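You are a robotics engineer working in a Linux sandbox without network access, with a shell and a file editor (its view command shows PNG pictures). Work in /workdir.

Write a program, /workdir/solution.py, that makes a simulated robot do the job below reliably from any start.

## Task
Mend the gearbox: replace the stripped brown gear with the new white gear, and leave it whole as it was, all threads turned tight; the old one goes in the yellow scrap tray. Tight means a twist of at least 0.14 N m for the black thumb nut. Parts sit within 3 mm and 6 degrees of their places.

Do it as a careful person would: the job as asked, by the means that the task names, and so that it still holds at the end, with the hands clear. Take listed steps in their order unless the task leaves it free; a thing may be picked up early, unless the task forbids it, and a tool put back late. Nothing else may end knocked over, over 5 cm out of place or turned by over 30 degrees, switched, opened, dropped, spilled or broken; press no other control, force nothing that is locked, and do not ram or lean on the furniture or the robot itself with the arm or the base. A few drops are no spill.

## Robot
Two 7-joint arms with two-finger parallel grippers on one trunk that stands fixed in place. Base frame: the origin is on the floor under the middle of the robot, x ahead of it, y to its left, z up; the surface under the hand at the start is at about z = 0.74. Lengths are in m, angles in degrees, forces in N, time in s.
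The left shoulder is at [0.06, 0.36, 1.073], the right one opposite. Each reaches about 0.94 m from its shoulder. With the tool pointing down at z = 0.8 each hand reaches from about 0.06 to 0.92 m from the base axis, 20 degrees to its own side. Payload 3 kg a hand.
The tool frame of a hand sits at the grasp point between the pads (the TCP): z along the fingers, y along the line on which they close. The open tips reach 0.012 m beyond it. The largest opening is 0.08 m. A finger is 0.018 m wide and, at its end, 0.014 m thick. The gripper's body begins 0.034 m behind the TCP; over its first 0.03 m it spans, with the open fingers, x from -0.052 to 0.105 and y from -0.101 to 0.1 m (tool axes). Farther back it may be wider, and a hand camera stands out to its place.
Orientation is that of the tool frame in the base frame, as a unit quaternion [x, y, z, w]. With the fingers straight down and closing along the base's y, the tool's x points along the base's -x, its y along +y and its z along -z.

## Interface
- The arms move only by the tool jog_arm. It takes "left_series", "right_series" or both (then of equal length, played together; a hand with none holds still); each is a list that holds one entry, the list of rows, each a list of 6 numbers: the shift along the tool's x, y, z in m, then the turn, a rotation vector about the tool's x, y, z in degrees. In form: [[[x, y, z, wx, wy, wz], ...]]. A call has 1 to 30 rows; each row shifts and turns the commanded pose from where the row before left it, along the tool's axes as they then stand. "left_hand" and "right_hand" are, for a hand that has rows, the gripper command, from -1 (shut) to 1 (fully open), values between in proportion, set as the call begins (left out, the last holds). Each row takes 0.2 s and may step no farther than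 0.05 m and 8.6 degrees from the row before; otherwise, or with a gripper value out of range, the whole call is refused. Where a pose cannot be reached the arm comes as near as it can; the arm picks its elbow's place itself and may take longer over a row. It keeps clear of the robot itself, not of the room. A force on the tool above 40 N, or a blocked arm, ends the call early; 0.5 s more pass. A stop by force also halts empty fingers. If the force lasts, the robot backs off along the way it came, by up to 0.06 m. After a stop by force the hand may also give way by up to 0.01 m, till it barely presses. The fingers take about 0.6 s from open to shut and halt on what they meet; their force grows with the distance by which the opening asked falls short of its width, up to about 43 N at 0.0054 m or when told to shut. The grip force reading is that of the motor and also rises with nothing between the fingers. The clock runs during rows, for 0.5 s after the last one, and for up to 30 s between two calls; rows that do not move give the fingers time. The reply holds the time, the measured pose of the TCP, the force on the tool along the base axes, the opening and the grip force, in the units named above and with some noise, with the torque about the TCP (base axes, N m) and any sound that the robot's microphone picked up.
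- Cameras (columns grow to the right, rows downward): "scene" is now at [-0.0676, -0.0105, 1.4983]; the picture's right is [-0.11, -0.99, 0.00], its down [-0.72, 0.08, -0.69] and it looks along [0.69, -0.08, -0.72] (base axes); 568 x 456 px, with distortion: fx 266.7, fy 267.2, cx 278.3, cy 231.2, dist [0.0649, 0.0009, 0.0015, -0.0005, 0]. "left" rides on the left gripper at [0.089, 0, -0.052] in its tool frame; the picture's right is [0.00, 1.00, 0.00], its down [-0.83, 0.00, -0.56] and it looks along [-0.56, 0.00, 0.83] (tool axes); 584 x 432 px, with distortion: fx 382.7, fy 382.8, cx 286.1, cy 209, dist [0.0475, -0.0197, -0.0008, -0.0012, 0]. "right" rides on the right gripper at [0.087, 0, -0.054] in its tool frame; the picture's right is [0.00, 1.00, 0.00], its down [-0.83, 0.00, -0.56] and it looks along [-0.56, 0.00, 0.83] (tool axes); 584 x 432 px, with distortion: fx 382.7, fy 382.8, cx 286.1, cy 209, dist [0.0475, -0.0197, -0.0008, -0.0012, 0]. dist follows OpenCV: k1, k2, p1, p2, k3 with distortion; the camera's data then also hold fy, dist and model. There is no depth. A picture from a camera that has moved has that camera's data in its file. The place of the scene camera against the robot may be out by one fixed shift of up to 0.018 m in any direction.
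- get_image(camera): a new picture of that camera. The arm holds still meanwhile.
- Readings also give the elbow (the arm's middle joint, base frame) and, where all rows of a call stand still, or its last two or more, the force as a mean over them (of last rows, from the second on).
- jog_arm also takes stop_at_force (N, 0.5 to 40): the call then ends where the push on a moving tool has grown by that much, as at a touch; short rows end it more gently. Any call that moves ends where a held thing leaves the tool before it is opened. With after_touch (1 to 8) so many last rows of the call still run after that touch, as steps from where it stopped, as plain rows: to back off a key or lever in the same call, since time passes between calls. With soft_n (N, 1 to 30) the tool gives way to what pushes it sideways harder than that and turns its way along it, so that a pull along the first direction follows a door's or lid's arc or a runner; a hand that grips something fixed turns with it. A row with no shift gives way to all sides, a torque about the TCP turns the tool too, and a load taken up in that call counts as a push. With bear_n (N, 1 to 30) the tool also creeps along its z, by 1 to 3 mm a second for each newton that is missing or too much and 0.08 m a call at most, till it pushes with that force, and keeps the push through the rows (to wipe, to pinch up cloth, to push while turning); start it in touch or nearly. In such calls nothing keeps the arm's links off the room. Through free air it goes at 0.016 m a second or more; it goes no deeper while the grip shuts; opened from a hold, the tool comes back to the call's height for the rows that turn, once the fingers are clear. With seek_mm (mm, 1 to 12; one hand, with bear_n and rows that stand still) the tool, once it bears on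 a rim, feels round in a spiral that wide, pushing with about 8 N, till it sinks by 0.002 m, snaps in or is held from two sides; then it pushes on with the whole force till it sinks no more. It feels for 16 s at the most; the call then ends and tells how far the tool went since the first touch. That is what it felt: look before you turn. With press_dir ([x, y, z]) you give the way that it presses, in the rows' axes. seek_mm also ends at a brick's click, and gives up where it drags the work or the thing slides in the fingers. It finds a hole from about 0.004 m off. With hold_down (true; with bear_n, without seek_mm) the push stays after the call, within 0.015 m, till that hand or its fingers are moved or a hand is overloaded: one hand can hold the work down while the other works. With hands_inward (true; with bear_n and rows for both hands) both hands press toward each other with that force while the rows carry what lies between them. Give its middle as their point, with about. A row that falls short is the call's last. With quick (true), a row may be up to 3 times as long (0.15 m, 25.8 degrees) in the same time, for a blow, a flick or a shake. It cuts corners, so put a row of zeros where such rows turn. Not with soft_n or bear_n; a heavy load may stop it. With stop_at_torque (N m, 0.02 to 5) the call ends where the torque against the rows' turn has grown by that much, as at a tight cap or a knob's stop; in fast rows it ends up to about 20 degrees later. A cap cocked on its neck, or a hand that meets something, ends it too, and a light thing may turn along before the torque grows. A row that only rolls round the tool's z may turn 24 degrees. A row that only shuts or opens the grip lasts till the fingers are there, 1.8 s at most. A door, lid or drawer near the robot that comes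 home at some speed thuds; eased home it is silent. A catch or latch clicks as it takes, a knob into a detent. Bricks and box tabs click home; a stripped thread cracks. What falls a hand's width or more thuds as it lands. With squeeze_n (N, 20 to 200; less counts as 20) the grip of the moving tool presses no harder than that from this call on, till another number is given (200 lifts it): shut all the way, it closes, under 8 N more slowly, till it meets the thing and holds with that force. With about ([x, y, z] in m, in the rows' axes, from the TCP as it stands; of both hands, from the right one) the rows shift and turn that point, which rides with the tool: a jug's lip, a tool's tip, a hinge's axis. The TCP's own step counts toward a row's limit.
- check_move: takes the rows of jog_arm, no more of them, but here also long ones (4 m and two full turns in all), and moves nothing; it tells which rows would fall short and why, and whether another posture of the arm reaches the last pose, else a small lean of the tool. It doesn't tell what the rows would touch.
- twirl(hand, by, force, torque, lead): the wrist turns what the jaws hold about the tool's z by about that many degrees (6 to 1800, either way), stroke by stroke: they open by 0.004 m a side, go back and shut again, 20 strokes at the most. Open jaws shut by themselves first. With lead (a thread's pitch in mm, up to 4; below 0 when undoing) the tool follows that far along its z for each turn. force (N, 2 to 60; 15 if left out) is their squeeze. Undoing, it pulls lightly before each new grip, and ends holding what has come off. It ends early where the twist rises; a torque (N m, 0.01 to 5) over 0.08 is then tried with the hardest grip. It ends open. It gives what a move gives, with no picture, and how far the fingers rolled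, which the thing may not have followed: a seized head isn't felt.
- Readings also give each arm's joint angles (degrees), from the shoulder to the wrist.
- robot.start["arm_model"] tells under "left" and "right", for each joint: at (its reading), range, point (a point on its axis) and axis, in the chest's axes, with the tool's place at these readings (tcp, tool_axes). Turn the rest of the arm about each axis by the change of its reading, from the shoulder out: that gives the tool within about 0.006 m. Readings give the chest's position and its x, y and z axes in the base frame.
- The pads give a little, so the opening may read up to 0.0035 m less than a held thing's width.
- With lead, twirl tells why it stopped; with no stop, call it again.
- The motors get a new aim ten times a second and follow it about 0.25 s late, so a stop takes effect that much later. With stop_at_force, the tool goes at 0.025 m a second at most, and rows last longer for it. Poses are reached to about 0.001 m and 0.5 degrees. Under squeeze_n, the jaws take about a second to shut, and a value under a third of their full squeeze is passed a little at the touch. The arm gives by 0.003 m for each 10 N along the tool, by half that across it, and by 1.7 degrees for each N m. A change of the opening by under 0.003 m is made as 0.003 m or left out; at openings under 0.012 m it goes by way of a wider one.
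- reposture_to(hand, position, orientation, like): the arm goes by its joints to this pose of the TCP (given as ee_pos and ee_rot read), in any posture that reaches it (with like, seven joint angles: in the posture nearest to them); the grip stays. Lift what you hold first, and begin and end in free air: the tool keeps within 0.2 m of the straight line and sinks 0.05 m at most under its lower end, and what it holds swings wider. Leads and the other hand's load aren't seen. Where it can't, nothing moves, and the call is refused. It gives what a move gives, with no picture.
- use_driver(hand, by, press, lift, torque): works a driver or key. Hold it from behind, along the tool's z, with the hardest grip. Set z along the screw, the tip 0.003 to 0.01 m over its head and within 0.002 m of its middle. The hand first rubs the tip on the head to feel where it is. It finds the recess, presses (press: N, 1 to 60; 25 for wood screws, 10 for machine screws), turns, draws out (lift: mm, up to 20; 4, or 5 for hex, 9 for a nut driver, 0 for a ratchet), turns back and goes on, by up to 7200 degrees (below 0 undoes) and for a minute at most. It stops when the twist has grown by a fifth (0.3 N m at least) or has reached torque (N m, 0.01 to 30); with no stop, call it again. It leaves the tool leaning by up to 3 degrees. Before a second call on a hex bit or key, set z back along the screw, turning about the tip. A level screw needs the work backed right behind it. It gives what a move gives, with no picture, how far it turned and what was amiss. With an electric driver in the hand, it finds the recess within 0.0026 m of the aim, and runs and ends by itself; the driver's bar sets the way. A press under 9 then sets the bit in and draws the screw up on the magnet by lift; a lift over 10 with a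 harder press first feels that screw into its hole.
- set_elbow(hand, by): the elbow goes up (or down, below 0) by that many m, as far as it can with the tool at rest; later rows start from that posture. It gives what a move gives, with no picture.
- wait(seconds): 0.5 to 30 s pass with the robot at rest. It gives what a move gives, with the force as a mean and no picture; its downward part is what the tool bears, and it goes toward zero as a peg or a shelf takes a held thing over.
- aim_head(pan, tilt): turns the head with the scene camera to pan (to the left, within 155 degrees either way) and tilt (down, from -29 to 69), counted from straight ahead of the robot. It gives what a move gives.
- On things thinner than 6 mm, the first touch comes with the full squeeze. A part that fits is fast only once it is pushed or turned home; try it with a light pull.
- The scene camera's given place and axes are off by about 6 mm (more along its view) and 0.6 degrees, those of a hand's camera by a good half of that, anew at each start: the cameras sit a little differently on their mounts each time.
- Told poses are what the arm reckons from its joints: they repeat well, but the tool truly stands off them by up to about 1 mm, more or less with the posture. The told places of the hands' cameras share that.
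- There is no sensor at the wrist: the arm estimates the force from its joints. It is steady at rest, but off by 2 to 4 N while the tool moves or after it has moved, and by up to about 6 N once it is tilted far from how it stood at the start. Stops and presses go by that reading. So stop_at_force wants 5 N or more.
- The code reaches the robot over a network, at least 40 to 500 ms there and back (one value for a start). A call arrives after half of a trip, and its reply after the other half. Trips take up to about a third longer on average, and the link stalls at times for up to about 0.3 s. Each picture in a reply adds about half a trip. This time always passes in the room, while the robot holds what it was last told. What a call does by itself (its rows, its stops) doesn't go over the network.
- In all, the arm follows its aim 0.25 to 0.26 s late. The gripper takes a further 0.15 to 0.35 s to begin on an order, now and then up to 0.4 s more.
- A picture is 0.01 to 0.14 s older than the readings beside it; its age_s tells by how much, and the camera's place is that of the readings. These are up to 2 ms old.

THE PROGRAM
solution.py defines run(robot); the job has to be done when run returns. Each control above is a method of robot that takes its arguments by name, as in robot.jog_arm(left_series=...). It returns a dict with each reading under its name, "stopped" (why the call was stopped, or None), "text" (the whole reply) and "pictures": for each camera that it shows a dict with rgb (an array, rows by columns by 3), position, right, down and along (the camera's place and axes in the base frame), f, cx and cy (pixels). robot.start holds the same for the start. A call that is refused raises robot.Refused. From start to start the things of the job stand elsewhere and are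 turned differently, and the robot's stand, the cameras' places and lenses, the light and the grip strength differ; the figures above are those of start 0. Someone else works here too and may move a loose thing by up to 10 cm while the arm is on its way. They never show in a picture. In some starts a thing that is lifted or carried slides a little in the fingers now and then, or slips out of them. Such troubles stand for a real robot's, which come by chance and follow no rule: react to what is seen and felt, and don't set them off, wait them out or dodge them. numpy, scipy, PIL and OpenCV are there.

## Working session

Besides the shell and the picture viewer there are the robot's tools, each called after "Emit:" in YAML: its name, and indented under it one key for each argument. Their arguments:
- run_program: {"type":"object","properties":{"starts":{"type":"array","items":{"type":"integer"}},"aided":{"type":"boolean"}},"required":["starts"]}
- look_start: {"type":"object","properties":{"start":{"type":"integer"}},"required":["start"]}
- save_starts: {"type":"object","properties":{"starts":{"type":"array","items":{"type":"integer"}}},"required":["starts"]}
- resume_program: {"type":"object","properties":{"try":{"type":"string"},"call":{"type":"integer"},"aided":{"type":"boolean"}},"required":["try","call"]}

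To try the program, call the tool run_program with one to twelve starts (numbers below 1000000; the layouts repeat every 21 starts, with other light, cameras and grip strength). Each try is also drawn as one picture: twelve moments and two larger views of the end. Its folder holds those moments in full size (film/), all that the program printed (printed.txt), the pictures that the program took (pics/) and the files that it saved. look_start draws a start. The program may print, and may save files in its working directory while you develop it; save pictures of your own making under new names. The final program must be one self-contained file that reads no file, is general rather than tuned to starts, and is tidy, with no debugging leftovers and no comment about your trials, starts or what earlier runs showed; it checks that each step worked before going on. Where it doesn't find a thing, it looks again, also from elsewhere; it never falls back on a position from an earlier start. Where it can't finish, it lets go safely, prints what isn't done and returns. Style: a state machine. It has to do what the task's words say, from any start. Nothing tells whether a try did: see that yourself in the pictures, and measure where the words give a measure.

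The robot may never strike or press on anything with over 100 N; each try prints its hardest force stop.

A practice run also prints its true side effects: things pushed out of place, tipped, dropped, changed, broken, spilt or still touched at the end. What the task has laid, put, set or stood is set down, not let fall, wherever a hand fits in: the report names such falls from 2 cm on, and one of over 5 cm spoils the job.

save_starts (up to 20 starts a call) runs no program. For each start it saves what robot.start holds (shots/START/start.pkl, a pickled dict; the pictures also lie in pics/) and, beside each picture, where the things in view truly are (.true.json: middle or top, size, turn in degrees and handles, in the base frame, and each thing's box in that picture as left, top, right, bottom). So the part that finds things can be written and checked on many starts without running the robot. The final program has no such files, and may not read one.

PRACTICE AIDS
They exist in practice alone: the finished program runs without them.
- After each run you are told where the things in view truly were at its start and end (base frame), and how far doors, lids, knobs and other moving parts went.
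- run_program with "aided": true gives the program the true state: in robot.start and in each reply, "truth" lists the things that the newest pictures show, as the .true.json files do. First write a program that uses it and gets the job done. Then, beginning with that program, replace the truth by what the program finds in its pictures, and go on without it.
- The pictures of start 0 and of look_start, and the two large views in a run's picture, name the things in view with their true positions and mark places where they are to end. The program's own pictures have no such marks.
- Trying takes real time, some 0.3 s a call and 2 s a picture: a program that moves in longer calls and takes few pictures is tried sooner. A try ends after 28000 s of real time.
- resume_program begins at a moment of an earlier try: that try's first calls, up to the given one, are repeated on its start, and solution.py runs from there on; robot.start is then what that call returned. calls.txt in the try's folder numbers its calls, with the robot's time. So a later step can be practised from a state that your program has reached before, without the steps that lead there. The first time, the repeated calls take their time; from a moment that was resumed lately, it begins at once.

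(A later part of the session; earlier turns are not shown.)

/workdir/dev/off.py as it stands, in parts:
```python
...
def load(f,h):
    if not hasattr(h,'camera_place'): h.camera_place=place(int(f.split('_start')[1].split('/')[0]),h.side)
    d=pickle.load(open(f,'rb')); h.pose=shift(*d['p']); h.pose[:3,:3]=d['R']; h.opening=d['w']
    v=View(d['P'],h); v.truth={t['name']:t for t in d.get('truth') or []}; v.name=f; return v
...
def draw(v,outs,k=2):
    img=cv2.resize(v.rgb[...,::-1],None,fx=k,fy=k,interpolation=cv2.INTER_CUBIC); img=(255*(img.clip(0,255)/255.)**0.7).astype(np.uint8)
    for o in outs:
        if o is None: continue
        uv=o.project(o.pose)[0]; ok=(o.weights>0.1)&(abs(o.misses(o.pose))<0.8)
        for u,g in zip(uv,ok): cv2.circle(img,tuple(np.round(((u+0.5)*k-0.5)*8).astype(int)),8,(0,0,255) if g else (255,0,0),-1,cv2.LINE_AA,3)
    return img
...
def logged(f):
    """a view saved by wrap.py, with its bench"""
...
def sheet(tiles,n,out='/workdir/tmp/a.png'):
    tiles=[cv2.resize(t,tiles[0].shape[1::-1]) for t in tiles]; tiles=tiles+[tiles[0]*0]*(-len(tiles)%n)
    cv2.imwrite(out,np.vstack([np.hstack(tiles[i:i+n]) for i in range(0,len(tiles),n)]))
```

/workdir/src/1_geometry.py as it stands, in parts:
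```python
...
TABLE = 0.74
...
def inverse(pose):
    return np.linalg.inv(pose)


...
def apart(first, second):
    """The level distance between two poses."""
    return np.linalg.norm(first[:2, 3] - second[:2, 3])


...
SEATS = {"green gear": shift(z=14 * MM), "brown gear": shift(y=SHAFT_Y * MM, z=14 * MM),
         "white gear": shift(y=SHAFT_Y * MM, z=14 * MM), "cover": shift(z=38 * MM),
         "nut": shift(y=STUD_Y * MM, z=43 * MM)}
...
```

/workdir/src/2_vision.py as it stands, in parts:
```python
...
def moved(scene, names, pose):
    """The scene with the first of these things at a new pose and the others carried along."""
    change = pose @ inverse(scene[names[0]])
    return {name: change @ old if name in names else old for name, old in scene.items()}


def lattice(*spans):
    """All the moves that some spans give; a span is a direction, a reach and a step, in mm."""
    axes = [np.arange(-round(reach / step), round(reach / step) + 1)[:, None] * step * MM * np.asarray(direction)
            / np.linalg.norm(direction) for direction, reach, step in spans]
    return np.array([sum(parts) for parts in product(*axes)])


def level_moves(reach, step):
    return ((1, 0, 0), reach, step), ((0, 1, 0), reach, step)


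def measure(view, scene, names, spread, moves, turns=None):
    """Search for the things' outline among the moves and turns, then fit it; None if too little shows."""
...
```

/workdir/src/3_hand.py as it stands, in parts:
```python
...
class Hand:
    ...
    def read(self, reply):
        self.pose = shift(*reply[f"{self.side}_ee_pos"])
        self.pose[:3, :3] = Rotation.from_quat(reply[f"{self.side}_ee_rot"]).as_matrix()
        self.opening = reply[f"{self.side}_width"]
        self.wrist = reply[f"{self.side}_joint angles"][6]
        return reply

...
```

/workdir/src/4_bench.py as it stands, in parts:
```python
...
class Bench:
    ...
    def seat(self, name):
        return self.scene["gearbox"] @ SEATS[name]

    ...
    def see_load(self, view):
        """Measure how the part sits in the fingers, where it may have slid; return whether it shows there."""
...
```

```bash
cd /workdir && grep -n -E "STATE|LOOK|see |EXC|measure white" runs/014_start4/log.txt | cut -c1-200 | sed -n 1,140p
```

```text
1:   0.0 #0   STATE survey
5:   5.6 #3     LOOK v001 right (706.2 12.6 118.3 h29.4 t21.8) load None
8:   9.8 #5     LOOK v002 right (734.2 31.0 125.4 h-30.2 t0.2) load None
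11:  14.4 #7     LOOK v003 right (733.9 28.3 125.3 h89.7 t0.2) load None
19:  22.6 #10    LOOK v004 left (705.5 42.8 117.8 h-26.5 t22.0) load None
22:  26.5 #12    LOOK v005 left (737.8 30.4 126.1 h-86.6 t0.2) load None
25:  31.2 #14    LOOK v006 left (737.3 30.1 124.5 h33.4 t0.2) load None
32:  34.4 #16    LOOK v007 left (827.0 169.9 110.0 h-13.8 t0.1) load None
34:  34.4 #16      see white gear False ['brown gear', 'green gear', 'cover', 'nut'] 0.2s
36:  37.7 #18    LOOK v008 left (826.8 550.4 109.6 h13.6 t0.2) load None
37:  37.7 #18      see white gear False ['brown gear', 'green gear', 'cover', 'nut'] 0.2s
40:  44.7 #21    LOOK v009 right (726.2 -134.9 108.6 h18.8 t0.1) load None
42:  44.7 #21        measure white gear 259 q=0.92 (727.5 -134.1 -0.3 h-2.0 t0.1) from (728.0 -134.0 0.0 h-0.0 t0.0) TRUE(728 -134 0 y80 t0)
43:  44.7 #21      see white gear True ['brown gear', 'green gear', 'cover', 'nut'] 0.1s
46:  51.9 #24    LOOK v010 left (623.8 52.6 138.9 h-28.7 t0.1) load None
50:  51.9 #24      see tray True ['brown gear', 'green gear', 'cover', 'nut'] 0.3s
51:  51.9 #24  STATE undo_nut
54:  54.6 #26    LOOK v011 left (735.0 -22.1 104.0 h-29.2 t0.1) load None
57:  54.6 #26      see nut True ['brown gear', 'green gear', 'cover', 'nut'] 0.0s
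62: 136.5 #30    LOOK v012 left (735.9 -22.1 103.7 h-29.4 t0.1) load None
65: 136.5 #30      see nut True ['brown gear', 'green gear', 'cover', 'nut'] 0.0s
70: 208.6 #34    LOOK v013 left (735.1 -22.0 106.1 h-29.5 t0.2) load None
73: 208.6 #34      see nut True ['brown gear', 'green gear', 'cover', 'nut'] 0.0s
77: 248.5 #37  STATE park_nut
80: 252.8 #39    LOOK v014 left (689.7 169.9 85.2 h-38.8 t0.1) load nut
94: 262.2 #43    LOOK v015 left (688.1 170.5 82.0 h-43.2 t0.3) load None
97: 262.2 #43      see nut True ['brown gear', 'green gear', 'cover'] 0.0s
98: 262.2 #43  STATE park_cover
101: 265.0 #45    LOOK v016 left (734.5 36.3 103.3 h-0.3 t0.6) load None
104: 265.0 #45      see cover True ['brown gear', 'green gear', 'cover'] 0.1s
110: 274.7 #50    LOOK v017 left (769.5 245.5 90.3 h0.1 t0.5) load cover
124: 284.6 #54    LOOK v018 left (771.3 246.1 77.4 h-0.0 t0.1) load None
126: 284.6 #54      see cover True ['brown gear', 'green gear'] 0.2s
127: 284.6 #54  STATE park_green
130: 287.9 #56    LOOK v019 left (734.4 20.6 87.0 h-56.7 t0.4) load None
133: 287.9 #56      see green gear True ['brown gear', 'green gear'] 0.1s
139: 298.2 #61    LOOK v020 left (639.8 -80.0 98.2 h-57.0 t0.2) load green gear
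152: 307.4 #65    LOOK v021 left (639.8 -79.7 82.1 h-56.5 t0.2) load None
155: 307.4 #65      see green gear True ['brown gear'] 0.1s
156: 307.4 #65  STATE scrap_brown
158: 309.8 #67    LOOK v022 left (625.2 52.0 139.7 h-28.5 t0.2) load None
161: 309.8 #67      see tray True ['brown gear'] 0.0s
164: 313.2 #69    LOOK v023 left (735.0 51.8 83.2 h-94.5 t0.4) load None
167: 313.2 #69      see brown gear True ['brown gear'] 0.1s
172: 324.1 #74    LOOK v024 left (625.3 52.5 92.0 h-28.9 t0.5) load brown gear
180: 324.1 #74      see tray True [] 0.0s
185: 332.9 #78    LOOK v025 left (624.6 53.5 81.9 h-29.2 t0.5) load None
188: 332.9 #78      see brown gear True [] 0.1s
189: 332.9 #78  STATE fit_white
193: 340.8 #81    LOOK v026 right (726.3 -135.0 82.3 h38.7 t5.9) load None
195: 340.8 #81        measure white gear 257 q=0.85 (727.4 -134.4 0.2 h-2.0 t0.2) from (727.5 -134.1 -0.3 h-2.0 t0.1) TRUE(728 -134 0 y80 t0)
196: 340.8 #81      see white gear True [] 0.1s
200: 348.6 #84  !!! EXC Setback('the fingers have not closed on the white gear')
201: 348.6 #84  STATE recover
203: 350.1 #85  STATE fit_white
206: 351.7 #87    LOOK v027 right (727.0 -135.5 81.7 h38.7 t5.8) load None
208: 351.7 #87      see white gear False [] 0.1s
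210: 354.1 #89    LOOK v028 right (727.0 -134.2 109.9 h18.6 t0.2) load None
212: 354.1 #89      see white gear False [] 0.1s
214: 356.5 #91    LOOK v029 right (686.8 -134.3 240.3 h0.1 t0.2) load None
216: 359.4 #93    LOOK v030 right (850.8 -335.8 110.3 h1.9 t0.1) load None
217: 359.4 #93      see white gear False [] 0.4s
219: 361.9 #95    LOOK v031 right (837.9 -217.5 109.7 h10.1 t0.4) load None
220: 361.9 #95      see white gear False [] 0.4s
222: 364.8 #97    LOOK v032 right (633.8 -152.8 109.5 h19.9 t0.5) load None
224: 364.8 #97        measure white gear 259 q=0.94 (633.7 -151.8 -0.2 h-4.3 t0.1) from (634.0 -152.0 0.0 h-0.0 t0.0) TRUE(634 -152 0 y85 t0)
225: 364.8 #97      see white gear True [] 0.2s
229: 373.1 #100   LOOK v033 left (635.8 -149.6 78.9 h-41.2 t0.3) load None
230: 373.1 #100       measure white gear 258 q=0.84 (634.2 -152.3 0.3 h-4.5 t0.2) from (633.7 -151.8 -0.2 h-4.3 t0.1) TRUE(634 -152 0 y85 t0)
231: 373.1 #100     see white gear True [] 0.2s
236: 384.8 #105   LOOK v034 left (734.6 52.7 94.2 h-94.6 t0.4) load white gear
237: 384.8 #105       measure white gear 137 q=0.76 (734.6 52.5 70.8 h-57.1 t0.3) from (734.7 52.4 70.5 h-56.8 t0.2) TRUE(734 52 70 y33 t1)
238: 384.8 #105       measure white gear 136 q=0.71 (734.6 52.2 70.9 h-57.0 t1.5) from (734.4 50.4 70.6 h-56.9 t5.2) TRUE(734 52 70 y33 t1)
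239: 384.8 #105       measure white gear 136 q=0.74 (734.7 52.4 70.8 h-56.8 t0.6) from (734.5 52.4 70.5 h-56.8 t0.2) TRUE(734 52 70 y33 t1)
240: 384.8 #105       measure white gear 136 q=0.72 (734.7 52.7 70.8 h-56.9 t0.5) from (734.7 54.5 70.6 h-56.9 t4.8) TRUE(734 52 70 y33 t1)
244: 387.2 #107   LOOK v035 left (734.6 52.1 71.1 h-95.1 t0.5) load white gear
245: 387.2 #107       measure white gear 137 q=0.77 (734.5 52.0 47.7 h-57.6 t0.3) from (734.5 51.9 47.6 h-57.7 t0.3) TRUE(734 52 47 y33 t0)
246: 387.2 #107       measure white gear 127 q=0.40 (734.7 53.1 52.3 h-57.2 t9.5) from (734.1 47.8 48.0 h-58.0 t10.2) TRUE(734 52 47 y33 t0)
247: 387.2 #107       measure white gear 136 q=0.73 (734.5 51.7 47.8 h-57.5 t1.2) from (734.3 49.9 47.8 h-57.7 t5.2) TRUE(734 52 47 y33 t0)
248: 387.2 #107       measure white gear 136 q=0.76 (734.6 51.9 47.7 h-57.5 t0.5) from (734.4 51.9 47.6 h-57.7 t0.3) TRUE(734 52 47 y33 t0)
249: 387.2 #107       measure white gear 136 q=0.74 (734.5 52.2 47.8 h-57.6 t0.1) from (734.6 53.9 47.7 h-57.8 t4.8) TRUE(734 52 47 y33 t0)
256: 396.2 #111   LOOK v036 left (735.7 51.7 82.6 h-94.6 t0.5) load None
258: 396.2 #111       measure white gear 242 q=0.86 (735.5 52.0 14.3 h-56.9 t0.1) from (735.2 52.3 14.1 h-57.6 t0.2) TRUE(735 52 14 y33 t0)
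259: 396.2 #111     see white gear True ['white gear'] 0.1s
260: 396.2 #111 STATE fit_green
263: 399.2 #113   LOOK v037 left (639.8 -79.3 81.1 h-57.4 t0.7) load None
266: 399.2 #113     see green gear True ['white gear'] 0.1s
271: 410.1 #118   LOOK v038 left (734.8 20.8 97.6 h-57.2 t0.5) load green gear
281: 412.6 #120   LOOK v039 left (735.4 20.8 75.9 h-57.2 t0.5) load green gear
294: 422.2 #124   LOOK v040 left (734.4 21.4 83.3 h-57.2 t0.4) load None
297: 422.2 #124     see green gear True ['white gear', 'green gear'] 0.1s
298: 422.2 #124 STATE fit_cover
301: 425.2 #126   LOOK v041 left (771.3 245.5 82.2 h-0.0 t0.5) load None
303: 425.2 #126     see cover True ['white gear', 'green gear'] 0.2s
308: 437.3 #131   LOOK v042 left (734.2 37.0 89.2 h-0.1 t0.3) load cover
320: 439.6 #133   LOOK v043 left (734.8 36.6 78.4 h-0.1 t0.3) load cover
335: 447.6 #137   LOOK v044 left (734.4 35.9 102.4 h-0.1 t0.4) load None
338: 447.6 #137     see cover True ['white gear', 'green gear', 'cover'] 0.1s
339: 447.6 #137 STATE fit_nut
342: 450.2 #139   LOOK v045 left (690.0 169.6 82.3 h-37.0 t0.1) load None
345: 450.2 #139     see nut True ['white gear', 'green gear', 'cover'] 0.1s
350: 462.5 #144   LOOK v046 left (733.5 -22.1 85.5 h-18.2 t0.4) load nut
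362: 464.6 #146   LOOK v047 left (735.9 -21.8 73.2 h-18.2 t0.7) load nut
375: 509.0 #148 STATE tighten
378: 514.4 #150   LOOK v048 left (735.0 -21.8 110.1 h-29.7 t0.5) load None
381: 514.4 #150     see nut True ['white gear', 'green gear', 'cover', 'nut'] 0.0s
386: 589.7 #154   LOOK v049 left (735.2 -20.9 107.8 h-29.7 t0.4) load None
389: 589.7 #154     see nut True ['white gear', 'green gear', 'cover', 'nut'] 0.0s
393: 630.5 #158   LOOK v050 left (734.8 -22.3 103.3 h-154.9 t0.7) load None
396: 630.5 #158     see nut True ['white gear', 'green gear', 'cover', 'nut'] 0.0s
397: 630.5 #158 STATE inspect
399: 635.2 #160   LOOK v051 left (625.5 52.3 139.9 h-28.6 t0.2) load None
402: 635.2 #160     see tray True ['white gear', 'green gear', 'cover', 'nut'] 0.1s
403: 635.2 #161   LOOK v052 left (625.6 52.3 140.0 h-28.7 t0.2) load None
406: 635.2 #161     see brown gear True ['white gear', 'green gear', 'cover', 'nut'] 0.1s
407: 635.2 #161 STATE withdraw
```

```bash
cd /workdir && cat > dev/t20.py <<'E'
exec(open('/workdir/dev/off.py').read())
import re
rows=[]
tiles=[]
for f in sorted(glob.glob('runs/014_start*/v*.pkl')):
    v=logged(f)
    if v.hand.gearbox is None or not v.hand.load: continue
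    b=v.bench
    if apart(b.scene[v.hand.load],b.seat(v.hand.load))>0.01: continue
    b.see_load(v)
    scene = moved(b.scene, ["gearbox"] + b.fitted, v.hand.gearbox)
    res=[]
    for names in (['gearbox'],['gearbox']+[n for n in b.fitted if n!='nut']):
        o = measure(v, scene, names, [1.5, 1.5, 0.7, 0.1, 0.1, 0.3], lattice(*level_moves(3, 0.5)), [0])
        d=(inverse(v.hand.gearbox)@o.pose@SEATS[v.hand.load])[:3,3]-SEATS[v.hand.load][:3,3]
        res.append(f'{len(o.points):4d} q={o.quality:.2f} d={d*1000}')
        if len(names)==1 and o.quality<0.62: tiles.append(draw(v,[o],1.5))
    print(f[5:],v.hand.side[0],v.hand.load[:5],f'z={(v.tool[2,3]-TABLE)*1000:.0f}',' | '.join(res))
sheet(tiles[:4],2)
E
python dev/t20.py
```

```text
014_start0/v025.pkl l white z=93  199 q=0.88 d=[-0.34 -0.23  0.04] |  199 q=0.88 d=[-0.34 -0.23  0.04]
014_start0/v026.pkl l white z=71  166 q=0.80 d=[ 0.09 -0.36 -0.05] |  166 q=0.80 d=[ 0.09 -0.36 -0.05]
014_start0/v029.pkl l green z=99  162 q=0.83 d=[ 0.18  0.37 -0.04] |  417 q=0.70 d=[ 0.28  0.49 -0.15]
014_start0/v030.pkl l green z=76  150 q=0.73 d=[-0.15  0.26  0.35] |  403 q=0.74 d=[ 0.24  0.33 -0.04]
014_start0/v033.pkl r cover z=91  207 q=0.82 d=[-0.04  0.04 -0.01] |  647 q=0.78 d=[-0.13  0.    0.18]
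014_start0/v034.pkl r cover z=79  191 q=0.79 d=[-0.37  0.18 -0.02] |  613 q=0.73 d=[-0.47  0.14  0.22]
014_start0/v037.pkl r nut z=85  170 q=0.83 d=[-0.33 -0.2   0.16] |  578 q=0.72 d=[-0.31 -0.21 -0.  ]
014_start0/v038.pkl r nut z=74  144 q=0.80 d=[ 0.06 -0.07  0.19] |  487 q=0.64 d=[ 0.09 -0.04 -0.04]
014_start1/v025.pkl l white z=93  201 q=0.95 d=[-0.39 -0.13 -0.21] |  201 q=0.95 d=[-0.39 -0.13 -0.21]
014_start1/v026.pkl l white z=71  172 q=0.90 d=[-0.3  -0.29  0.25] |  172 q=0.90 d=[-0.3  -0.29  0.25]
014_start1/v029.pkl l green z=98  177 q=0.86 d=[ 0.3   0.05 -0.3 ] |  430 q=0.87 d=[ 0.35  0.04 -0.23]
014_start1/v030.pkl l green z=76  165 q=0.77 d=[0.55 0.07 0.04] |  416 q=0.81 d=[0.6  0.05 0.07]
014_start1/v033.pkl l cover z=90  207 q=0.83 d=[-0.24  0.17  0.19] |  649 q=0.83 d=[-0.29  0.14  0.27]
014_start1/v034.pkl l cover z=79  196 q=0.80 d=[-0.24 -0.1   0.1 ] |  628 q=0.78 d=[-0.25 -0.15  0.16]
014_start1/v037.pkl l nut z=86  136 q=0.80 d=[-0.19  0.11 -0.13] |  612 q=0.71 d=[ 0.02 -0.02 -0.17]
014_start1/v038.pkl l nut z=74  123 q=0.80 d=[-0.11  0.08  0.19] |  573 q=0.70 d=[ 0.2  -0.18  0.11]
014_start12/v026.pkl l white z=93  158 q=0.81 d=[ 0.29 -0.11  0.36] |  158 q=0.81 d=[ 0.29 -0.11  0.36]
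014_start12/v027.pkl l white z=71  139 q=0.78 d=[0.33 0.12 0.54] |  139 q=0.78 d=[0.33 0.12 0.54]
014_start12/v030.pkl l green z=99  178 q=0.78 d=[0.17 0.21 0.42] |  425 q=0.78 d=[0.31 0.19 0.54]
014_start12/v031.pkl l green z=76  173 q=0.75 d=[0.22 0.05 0.38] |  412 q=0.79 d=[0.29 0.02 0.56]
014_start12/v034.pkl l cover z=92  201 q=0.81 d=[0.04 0.24 0.06] |  635 q=0.81 d=[-0.07  0.23  0.2 ]
014_start12/v035.pkl l cover z=80  190 q=0.88 d=[ 0.24 -0.    0.08] |  616 q=0.81 d=[ 0.19 -0.03  0.14]
014_start12/v038.pkl r nut z=86  174 q=0.84 d=[-0.1   0.34  0.25] |  592 q=0.71 d=[-0.02  0.39  0.16]
014_start12/v039.pkl r nut z=74  150 q=0.73 d=[0.21 0.18 0.17] |  527 q=0.66 d=[0.24 0.2  0.18]
014_start16/v026.pkl l white z=93  198 q=0.93 d=[-0.29 -0.61 -0.06] |  198 q=0.93 d=[-0.29 -0.61 -0.06]
014_start16/v027.pkl l white z=70  158 q=0.82 d=[-0.51 -0.91  0.09] |  158 q=0.82 d=[-0.51 -0.91  0.09]
014_start16/v030.pkl l green z=98  159 q=0.78 d=[-0.31  0.31  0.12] |  410 q=0.82 d=[-0.1   0.33  0.1 ]
014_start16/v031.pkl l green z=77  160 q=0.76 d=[-0.29  0.19  0.12] |  404 q=0.79 d=[-0.13  0.23  0.02]
014_start16/v034.pkl l cover z=91  200 q=0.82 d=[-0.19 -0.37  0.17] |  625 q=0.82 d=[-0.27 -0.39  0.19]
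014_start16/v035.pkl l cover z=79  191 q=0.85 d=[-0.38 -0.31  0.06] |  606 q=0.80 d=[-0.43 -0.33  0.08]
014_start16/v038.pkl r nut z=85  161 q=0.83 d=[ 0.14 -0.13  0.37] |  578 q=0.76 d=[ 0.2  -0.09  0.3 ]
014_start16/v039.pkl r nut z=74  138 q=0.76 d=[-0.    0.01  0.03] |  524 q=0.69 d=[ 0.12  0.06 -0.13]
014_start18/v025.pkl l white z=94  159 q=0.86 d=[ 0.34 -0.03  0.31] |  159 q=0.86 d=[ 0.34 -0.03  0.31]
014_start18/v026.pkl l white z=71  138 q=0.80 d=[ 0.28 -0.05  0.55] |  138 q=0.80 d=[ 0.28 -0.05  0.55]
014_start18/v029.pkl r green z=98  169 q=0.81 d=[0.39 0.88 0.1 ] |  421 q=0.75 d=[0.36 0.86 0.61]
014_start18/v030.pkl r green z=76  159 q=0.77 d=[-0.02  0.74  0.25] |  408 q=0.77 d=[0.08 0.71 0.48]
014_start18/v033.pkl r cover z=90  208 q=0.82 d=[-0.1   0.2   0.06] |  647 q=0.80 d=[-0.3   0.19  0.24]
014_start18/v034.pkl r cover z=79  194 q=0.72 d=[-0.22  0.08  0.05] |  619 q=0.76 d=[-0.33  0.04  0.25]
014_start18/v037.pkl r nut z=86  160 q=0.79 d=[-0.05  0.24 -0.12] |  606 q=0.71 d=[-0.2   0.22 -0.05]
014_start18/v038.pkl r nut z=74  143 q=0.84 d=[ 0.02  0.11 -0.19] |  538 q=0.70 d=[-0.08  0.13 -0.28]
014_start19/v028.pkl l white z=94  171 q=0.78 d=[-0.35  0.45  0.23] |  171 q=0.78 d=[-0.35  0.45  0.23]
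014_start19/v029.pkl l white z=73  158 q=0.82 d=[-0.35  0.8   0.56] |  158 q=0.82 d=[-0.35  0.8   0.56]
014_start19/v032.pkl l green z=98  181 q=0.81 d=[-0.55  0.2   0.12] |  435 q=0.72 d=[-0.56  0.08  0.48]
014_start19/v033.pkl l green z=77  180 q=0.76 d=[-0.55  0.05 -0.  ] |  430 q=0.75 d=[-0.61 -0.05  0.26]
014_start19/v036.pkl l cover z=91  207 q=0.85 d=[-0.1  -0.51  0.15] |  645 q=0.78 d=[-0.05 -0.64  0.09]
014_start19/v037.pkl l cover z=80  202 q=0.74 d=[ 0.14 -0.53  0.49] |  631 q=0.73 d=[ 0.22 -0.7   0.36]
014_start19/v040.pkl l nut z=85  131 q=0.66 d=[-0.83 -0.    0.26] |  632 q=0.62 d=[-0.62 -0.17  0.08]
014_start19/v041.pkl l nut z=75  135 q=0.54 d=[-0.9  -0.18  0.74] |  610 q=0.59 d=[-0.59 -0.22  0.44]
014_start19/v045.pkl l nut z=85  140 q=0.64 d=[-0.61  0.08  0.48] |  621 q=0.63 d=[-0.27 -0.16  0.2 ]
014_start19/v046.pkl l nut z=74  124 q=0.59 d=[-0.74 -0.03  0.28] |  588 q=0.59 d=[-0.43 -0.4   0.06]
014_start4/v034.pkl l white z=94  159 q=0.85 d=[0.18 0.24 0.57] |  159 q=0.85 d=[0.18 0.24 0.57]
014_start4/v035.pkl l white z=71  142 q=0.78 d=[0.2  0.16 0.81] |  142 q=0.78 d=[0.2  0.16 0.81]
014_start4/v038.pkl l green z=98  176 q=0.86 d=[-0.12  0.05  0.14] |  430 q=0.82 d=[-0.09  0.03  0.38]
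014_start4/v039.pkl l green z=76  168 q=0.71 d=[0.09 0.14 0.08] |  418 q=0.76 d=[0.17 0.09 0.4 ]
014_start4/v042.pkl l cover z=89  207 q=0.82 d=[-0.18  0.11  0.05] |  645 q=0.79 d=[-0.31 -0.01  0.32]
014_start4/v043.pkl l cover z=78  200 q=0.79 d=[-0.25  0.04  0.27] |  627 q=0.75 d=[-0.32 -0.03  0.43]
014_start4/v046.pkl l nut z=85  134 q=0.84 d=[-0.41  0.03  0.28] |  605 q=0.68 d=[-0.25 -0.16  0.15]
014_start4/v047.pkl l nut z=73  119 q=0.82 d=[-0.44  0.29  0.58] |  534 q=0.64 d=[-0.06 -0.04  0.12]
014_start7/v025.pkl r white z=92  201 q=0.96 d=[ 0.53 -0.04  0.09] |  201 q=0.96 d=[ 0.53 -0.04  0.09]
014_start7/v026.pkl r white z=71  169 q=0.85 d=[ 0.62 -0.04  0.33] |  169 q=0.85 d=[ 0.62 -0.04  0.33]
014_start7/v029.pkl r green z=98  164 q=0.88 d=[0.34 0.27 0.3 ] |  292 q=0.86 d=[0.43 0.3  0.13]
014_start7/v030.pkl r green z=75  140 q=0.80 d=[0.55 0.21 0.34] |  182 q=0.68 d=[0.55 0.21 0.34]
014_start7/v033.pkl r cover z=90  207 q=0.83 d=[ 0.14 -0.18  0.26] |  639 q=0.80 d=[ 0.06 -0.23  0.35]
014_start7/v034.pkl r cover z=79  197 q=0.81 d=[ 0.01 -0.14  0.26] |  621 q=0.78 d=[ 0.01 -0.26  0.3 ]
014_start7/v037.pkl r nut z=85  160 q=0.90 d=[ 0.09 -0.08  0.7 ] |  602 q=0.79 d=[ 0.22 -0.13  0.55]
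014_start7/v038.pkl r nut z=74  144 q=0.72 d=[ 0.72 -0.12 -0.51] |  551 q=0.74 d=[ 0.21 -0.25  0.44]
```

```bash
cd /workdir && python - <<'E'
import json,glob,collections
H=collections.defaultdict(list)
for f in glob.glob('shots/*/pics/*.true.json'):
    for t in json.load(open(f))['things']:
        H[t['name']].append((t.get('foot_top_z'),t.get('size')))
for k,v in H.items(): print(k,len(v),max(x[0][1] for x in v if x[0])-0.74 if v[0][0] else None,v[0][1])
E
cat runs/014_start0/printed.txt; ls runs/014_start0 | head -80 | tr '\n' ' '; tail -22 runs/014_start0/log.txt | cut -c1-250
```

```text
new white gear 120 0.02300000000000002 [0.043, 0.043, 0.022]
large green gear 120 0.03700000000000003 [0.047, 0.047, 0.023]
clear gearbox cover 120 0.05900000000000005 [0.129, 0.056, 0.021]
black thumb nut 120 0.05700000000000005 [0.021, 0.021, 0.014]
stripped brown gear 120 0.03700000000000003 [0.043, 0.043, 0.022]
scrap 120 None [0.104, 0.084]
yellow scrap tray 120 0.02200000000000002 [0.11, 0.09, 0.022]
white block 81 0.025000000000000022 [0.025, 0.025, 0.025]
orange block 72 0.025000000000000022 [0.025, 0.025, 0.025]
green block 81 0.025000000000000022 [0.025, 0.025, 0.025]
parts scale tare button 51 None None
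cross screwdriver 57 0.031000000000000028 [0.204, 0.034, 0.031]
blue block 42 0.025000000000000022 [0.025, 0.025, 0.025]
yellow block 54 0.025000000000000022 [0.025, 0.025, 0.025]
red block 63 0.025000000000000022 [0.025, 0.025, 0.025]
front carton flap 72 None None
right carton flap 48 None None
small carton 6 0.07000000000000006 [0.12, 0.1, 0.07]
sixth signal lead 6 None None
belt toggle switch 3 None None
parts scale 15 0.018000000000000016 [0.17, 0.22, 0.018]
The gearbox is mended.
t 635.9
calls.txt film film.png log.txt pics printed.txt s_000_survey.pkl s_019_undo_nut.pkl s_032_park_nut.pkl s_038_park_cover.pkl s_049_park_green.pkl s_060_scrap_brown.pkl s_074_fit_white.pkl s_087_fit_green.pkl s_100_fit_cover.pkl s_114_fit_nut.pkl s_125_tighten.pkl s_135_inspect.pkl s_138_withdraw.pkl solution.py v001.pkl v002.pkl v003.pkl v004.pkl v005.pkl v006.pkl v007.pkl v008.pkl v009.pkl v010.pkl v011.pkl v012.pkl v013.pkl v014.pkl v015.pkl v016.pkl v017.pkl v018.pkl v019.pkl v020.pkl v021.pkl v022.pkl v023.pkl v024.pkl v025.pkl v026.pkl v027.pkl v028.pkl v029.pkl v030.pkl v031.pkl v032.pkl v033.pkl v034.pkl v035.pkl v036.pkl v037.pkl v038.pkl v039.pkl v040.pkl v041.pkl v042.pkl v043.pkl  573.5 #131       measure gearbox 164 q=0.83 (735.0 21.2 -0.1 h-0.1 t0.1) from (735.1 21.1 -0.1 h0.1 t0.1) 
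 573.5 #131       measure nut 77 q=0.75 (735.2 -21.7 43.7 h-4.6 t0.0) from (735.0 -21.8 45.9 h-0.1 t0.1) TRUE(735 -22 44 y-135 t0)
 573.5 #131     see nut True ['white gear', 'green gear', 'cover', 'nut'] 0.0s
 577.6 #132     jog_arm right_series=11 stop_at_force=8.0 -> 734.8 -22.5 59.0 w=32.0 f=[0.6, -0.9, -2.3] j7=2.8  
 626.0 #133     twirl hand=right by=1800 lead=1.0 force=25 torque=0.25 -> 734.8 -22.4 58.0 w=32.4 f=[1.7, -1.3, -0.8] j7=-30.2 STOP the twist at the wrist rose to the torque asked for ['fingers rolled: 500.0', 'strokes: 6']
 627.5 #134     jog_arm right_series=3 -> 734.3 -22.0 102.9 w=32.4 f=[-0.2, -1.1, -2.1] j7=-30.3  
 627.5 #135   LOOK v041 right (734.5 -22.3 102.7 h62.4 t0.3) load None
 627.5 #135       measure gearbox 157 q=0.78 (734.9 20.7 0.4 h-0.0 t0.1) from (735.1 21.1 -0.1 h0.1 t0.1) 
 627.5 #135       measure nut 78 q=0.77 (735.0 -22.4 43.4 h-1.1 t0.1) from (734.9 -22.4 46.3 h-0.0 t0.1) TRUE(735 -22 43 y129 t0)
 627.5 #135     see nut True ['white gear', 'green gear', 'cover', 'nut'] 0.0s
 627.5 #135 STATE inspect
 630.9 #136     jog_arm right_series=7 right_hand=1.0 -> 665.7 -129.3 140.8 w=79.6 f=[-2.5, 0.1, -1.7] j7=3.1  
 630.9 #137   LOOK v042 right (665.6 -129.7 140.0 h20.7 t0.3) load None
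 630.9 #137       measure gearbox 125 q=0.90 (735.1 21.2 -0.1 h-0.1 t0.1) from (735.1 21.1 -0.1 h0.1 t0.1) 
 630.9 #137       measure tray 80 q=0.80 (665.4 -131.5 -0.9 h114.1 t0.3) from (665.8 -129.9 -0.9 h113.7 t0.2) TRUE(667 -131 0 y-66 t0)
 630.9 #137     see tray True ['white gear', 'green gear', 'cover', 'nut'] 0.1s
 630.9 #138   LOOK v043 right (665.6 -129.7 140.0 h20.7 t0.3) load None
 630.9 #138       measure gearbox 125 q=0.90 (735.0 21.1 -0.1 h-0.1 t0.1) from (735.1 21.1 -0.1 h0.1 t0.1) 
 630.9 #138       measure brown gear 261 q=0.77 (666.6 -131.3 4.5 h57.3 t0.1) from (667.0 -131.2 4.5 h57.2 t0.2) TRUE(667 -131 4 y-33 t0)
 630.9 #138     see brown gear True ['white gear', 'green gear', 'cover', 'nut'] 0.1s
 630.9 #138 STATE withdraw
 635.9 #139     jog_arm right_series=11 -> 420.5 -460.2 310.5 w=79.6 f=[1.5, 0.7, -1.7] j7=-11.0  
```

```bash
cd /workdir && python - <<'E'
import json,glob,collections
for s in range(21):
    T={}
    for f in glob.glob(f'shots/{s}/pics/*.true.json'):
        for t in json.load(open(f))['things']: T[t['name']]=t
    out=[]
    for k,t in T.items():
        if any(w in k for w in ('carton','lead','switch','scale','screwdriver')):
            c=t.get('centre') or t.get('top') or t.get('middle')
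            out.append(f"{k}:{c}")
    print(s,out)
E
cat dev/lay.py | head -40
```

```text
0 ['cross screwdriver:[0.845, -0.11, 0.755]', 'parts scale tare button:[0.874, -0.325, 0.759]', 'front carton flap:[0.878, 0.387, 0.825]']
1 []
2 ['front carton flap:[0.878, 0.337, 0.825]']
3 ['parts scale tare button:[0.824, -0.275, 0.759]', 'cross screwdriver:[0.795, -0.06, 0.755]']
4 ['front carton flap:[0.878, 0.387, 0.825]', 'right carton flap:[0.952, 0.306, 0.827]', 'sixth signal lead:[0.892, 0.477, 0.75]']
5 ['parts scale tare button:[0.824, -0.275, 0.759]', 'front carton flap:[0.828, 0.437, 0.825]', 'right carton flap:[0.902, 0.356, 0.827]', 'cross screwdriver:[0.795, -0.06, 0.755]']
6 ['front carton flap:[0.828, 0.337, 0.825]', 'right carton flap:[0.902, 0.256, 0.827]', 'cross screwdriver:[0.795, -0.16, 0.755]']
7 ['front carton flap:[0.828, 0.287, 0.825]', 'parts scale tare button:[0.824, -0.425, 0.759]', 'cross screwdriver:[0.795, -0.21, 0.755]', 'right carton flap:[0.902, 0.206, 0.827]']
8 ['front carton flap:[0.828, 0.387, 0.825]', 'right carton flap:[0.902, 0.306, 0.827]', 'cross screwdriver:[0.795, -0.11, 0.755]']
9 []
10 ['parts scale tare button:[0.874, -0.275, 0.759]', 'cross screwdriver:[0.845, -0.06, 0.755]', 'parts scale:[0.96, -0.22, 0.749]']
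11 ['parts scale tare button:[0.874, -0.275, 0.759]', 'front carton flap:[0.878, 0.437, 0.825]', 'cross screwdriver:[0.845, -0.06, 0.755]']
12 ['cross screwdriver:[0.895, -0.11, 0.755]']
13 ['front carton flap:[0.828, 0.387, 0.825]', 'right carton flap:[0.902, 0.306, 0.827]', 'belt toggle switch:[0.945, 0.125, 0.792]']
14 ['front carton flap:[0.878, 0.337, 0.825]']
15 []
16 []
17 ['front carton flap:[0.878, 0.487, 0.825]', 'parts scale tare button:[0.874, -0.225, 0.759]']
18 ['front carton flap:[0.878, 0.287, 0.825]', 'cross screwdriver:[0.845, -0.21, 0.755]']
19 ['parts scale tare button:[0.874, -0.325, 0.759]', 'cross screwdriver:[0.845, -0.11, 0.755]', 'front carton flap:[0.878, 0.387, 0.825]', 'right carton flap:[0.952, 0.306, 0.827]', 'parts scale:[0.96, -0.27, 0.749]']
20 ['cross screwdriver:[0.845, -0.11, 0.755]', 'parts scale tare button:[0.874, -0.325, 0.759]']
import json,glob,pickle,numpy as np
for s in range(21):
    T={}
    for f in glob.glob(f'shots/{s}/pics/*.true.json'):
        for t in json.load(open(f))['things']: T[t['name']]=t
    d=pickle.load(open(f'shots/{s}/start.pkl','rb'))
    g=np.array(T['large green gear']['centre'])
    rel=lambda n:(np.round((np.array(T[n]['centre'])-g)[:2]*1000).astype(int).tolist(),int(T[n]['yaw'])) if n in T else None
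    others=[(n.split()[-1][:6],np.round((np.array(t['centre'])-g)[:2]*1000).astype(int).tolist()) for n,t in T.items() if 'centre' in t and not any(k in n for k in ('gear','nut','tray'))]
    others=[o for o in others if np.hypot(*o[1])<260]
    print(s,g[:2],T['large green gear']['yaw'],'W',rel('new white gear')[0],'T',rel('yellow scrap tray'),' '.join(f'{a}{b}'.replace(' ','') for a,b in others))
print({k:(type(v).__name__) for k,v in d.items()})
print(d['text'])
```

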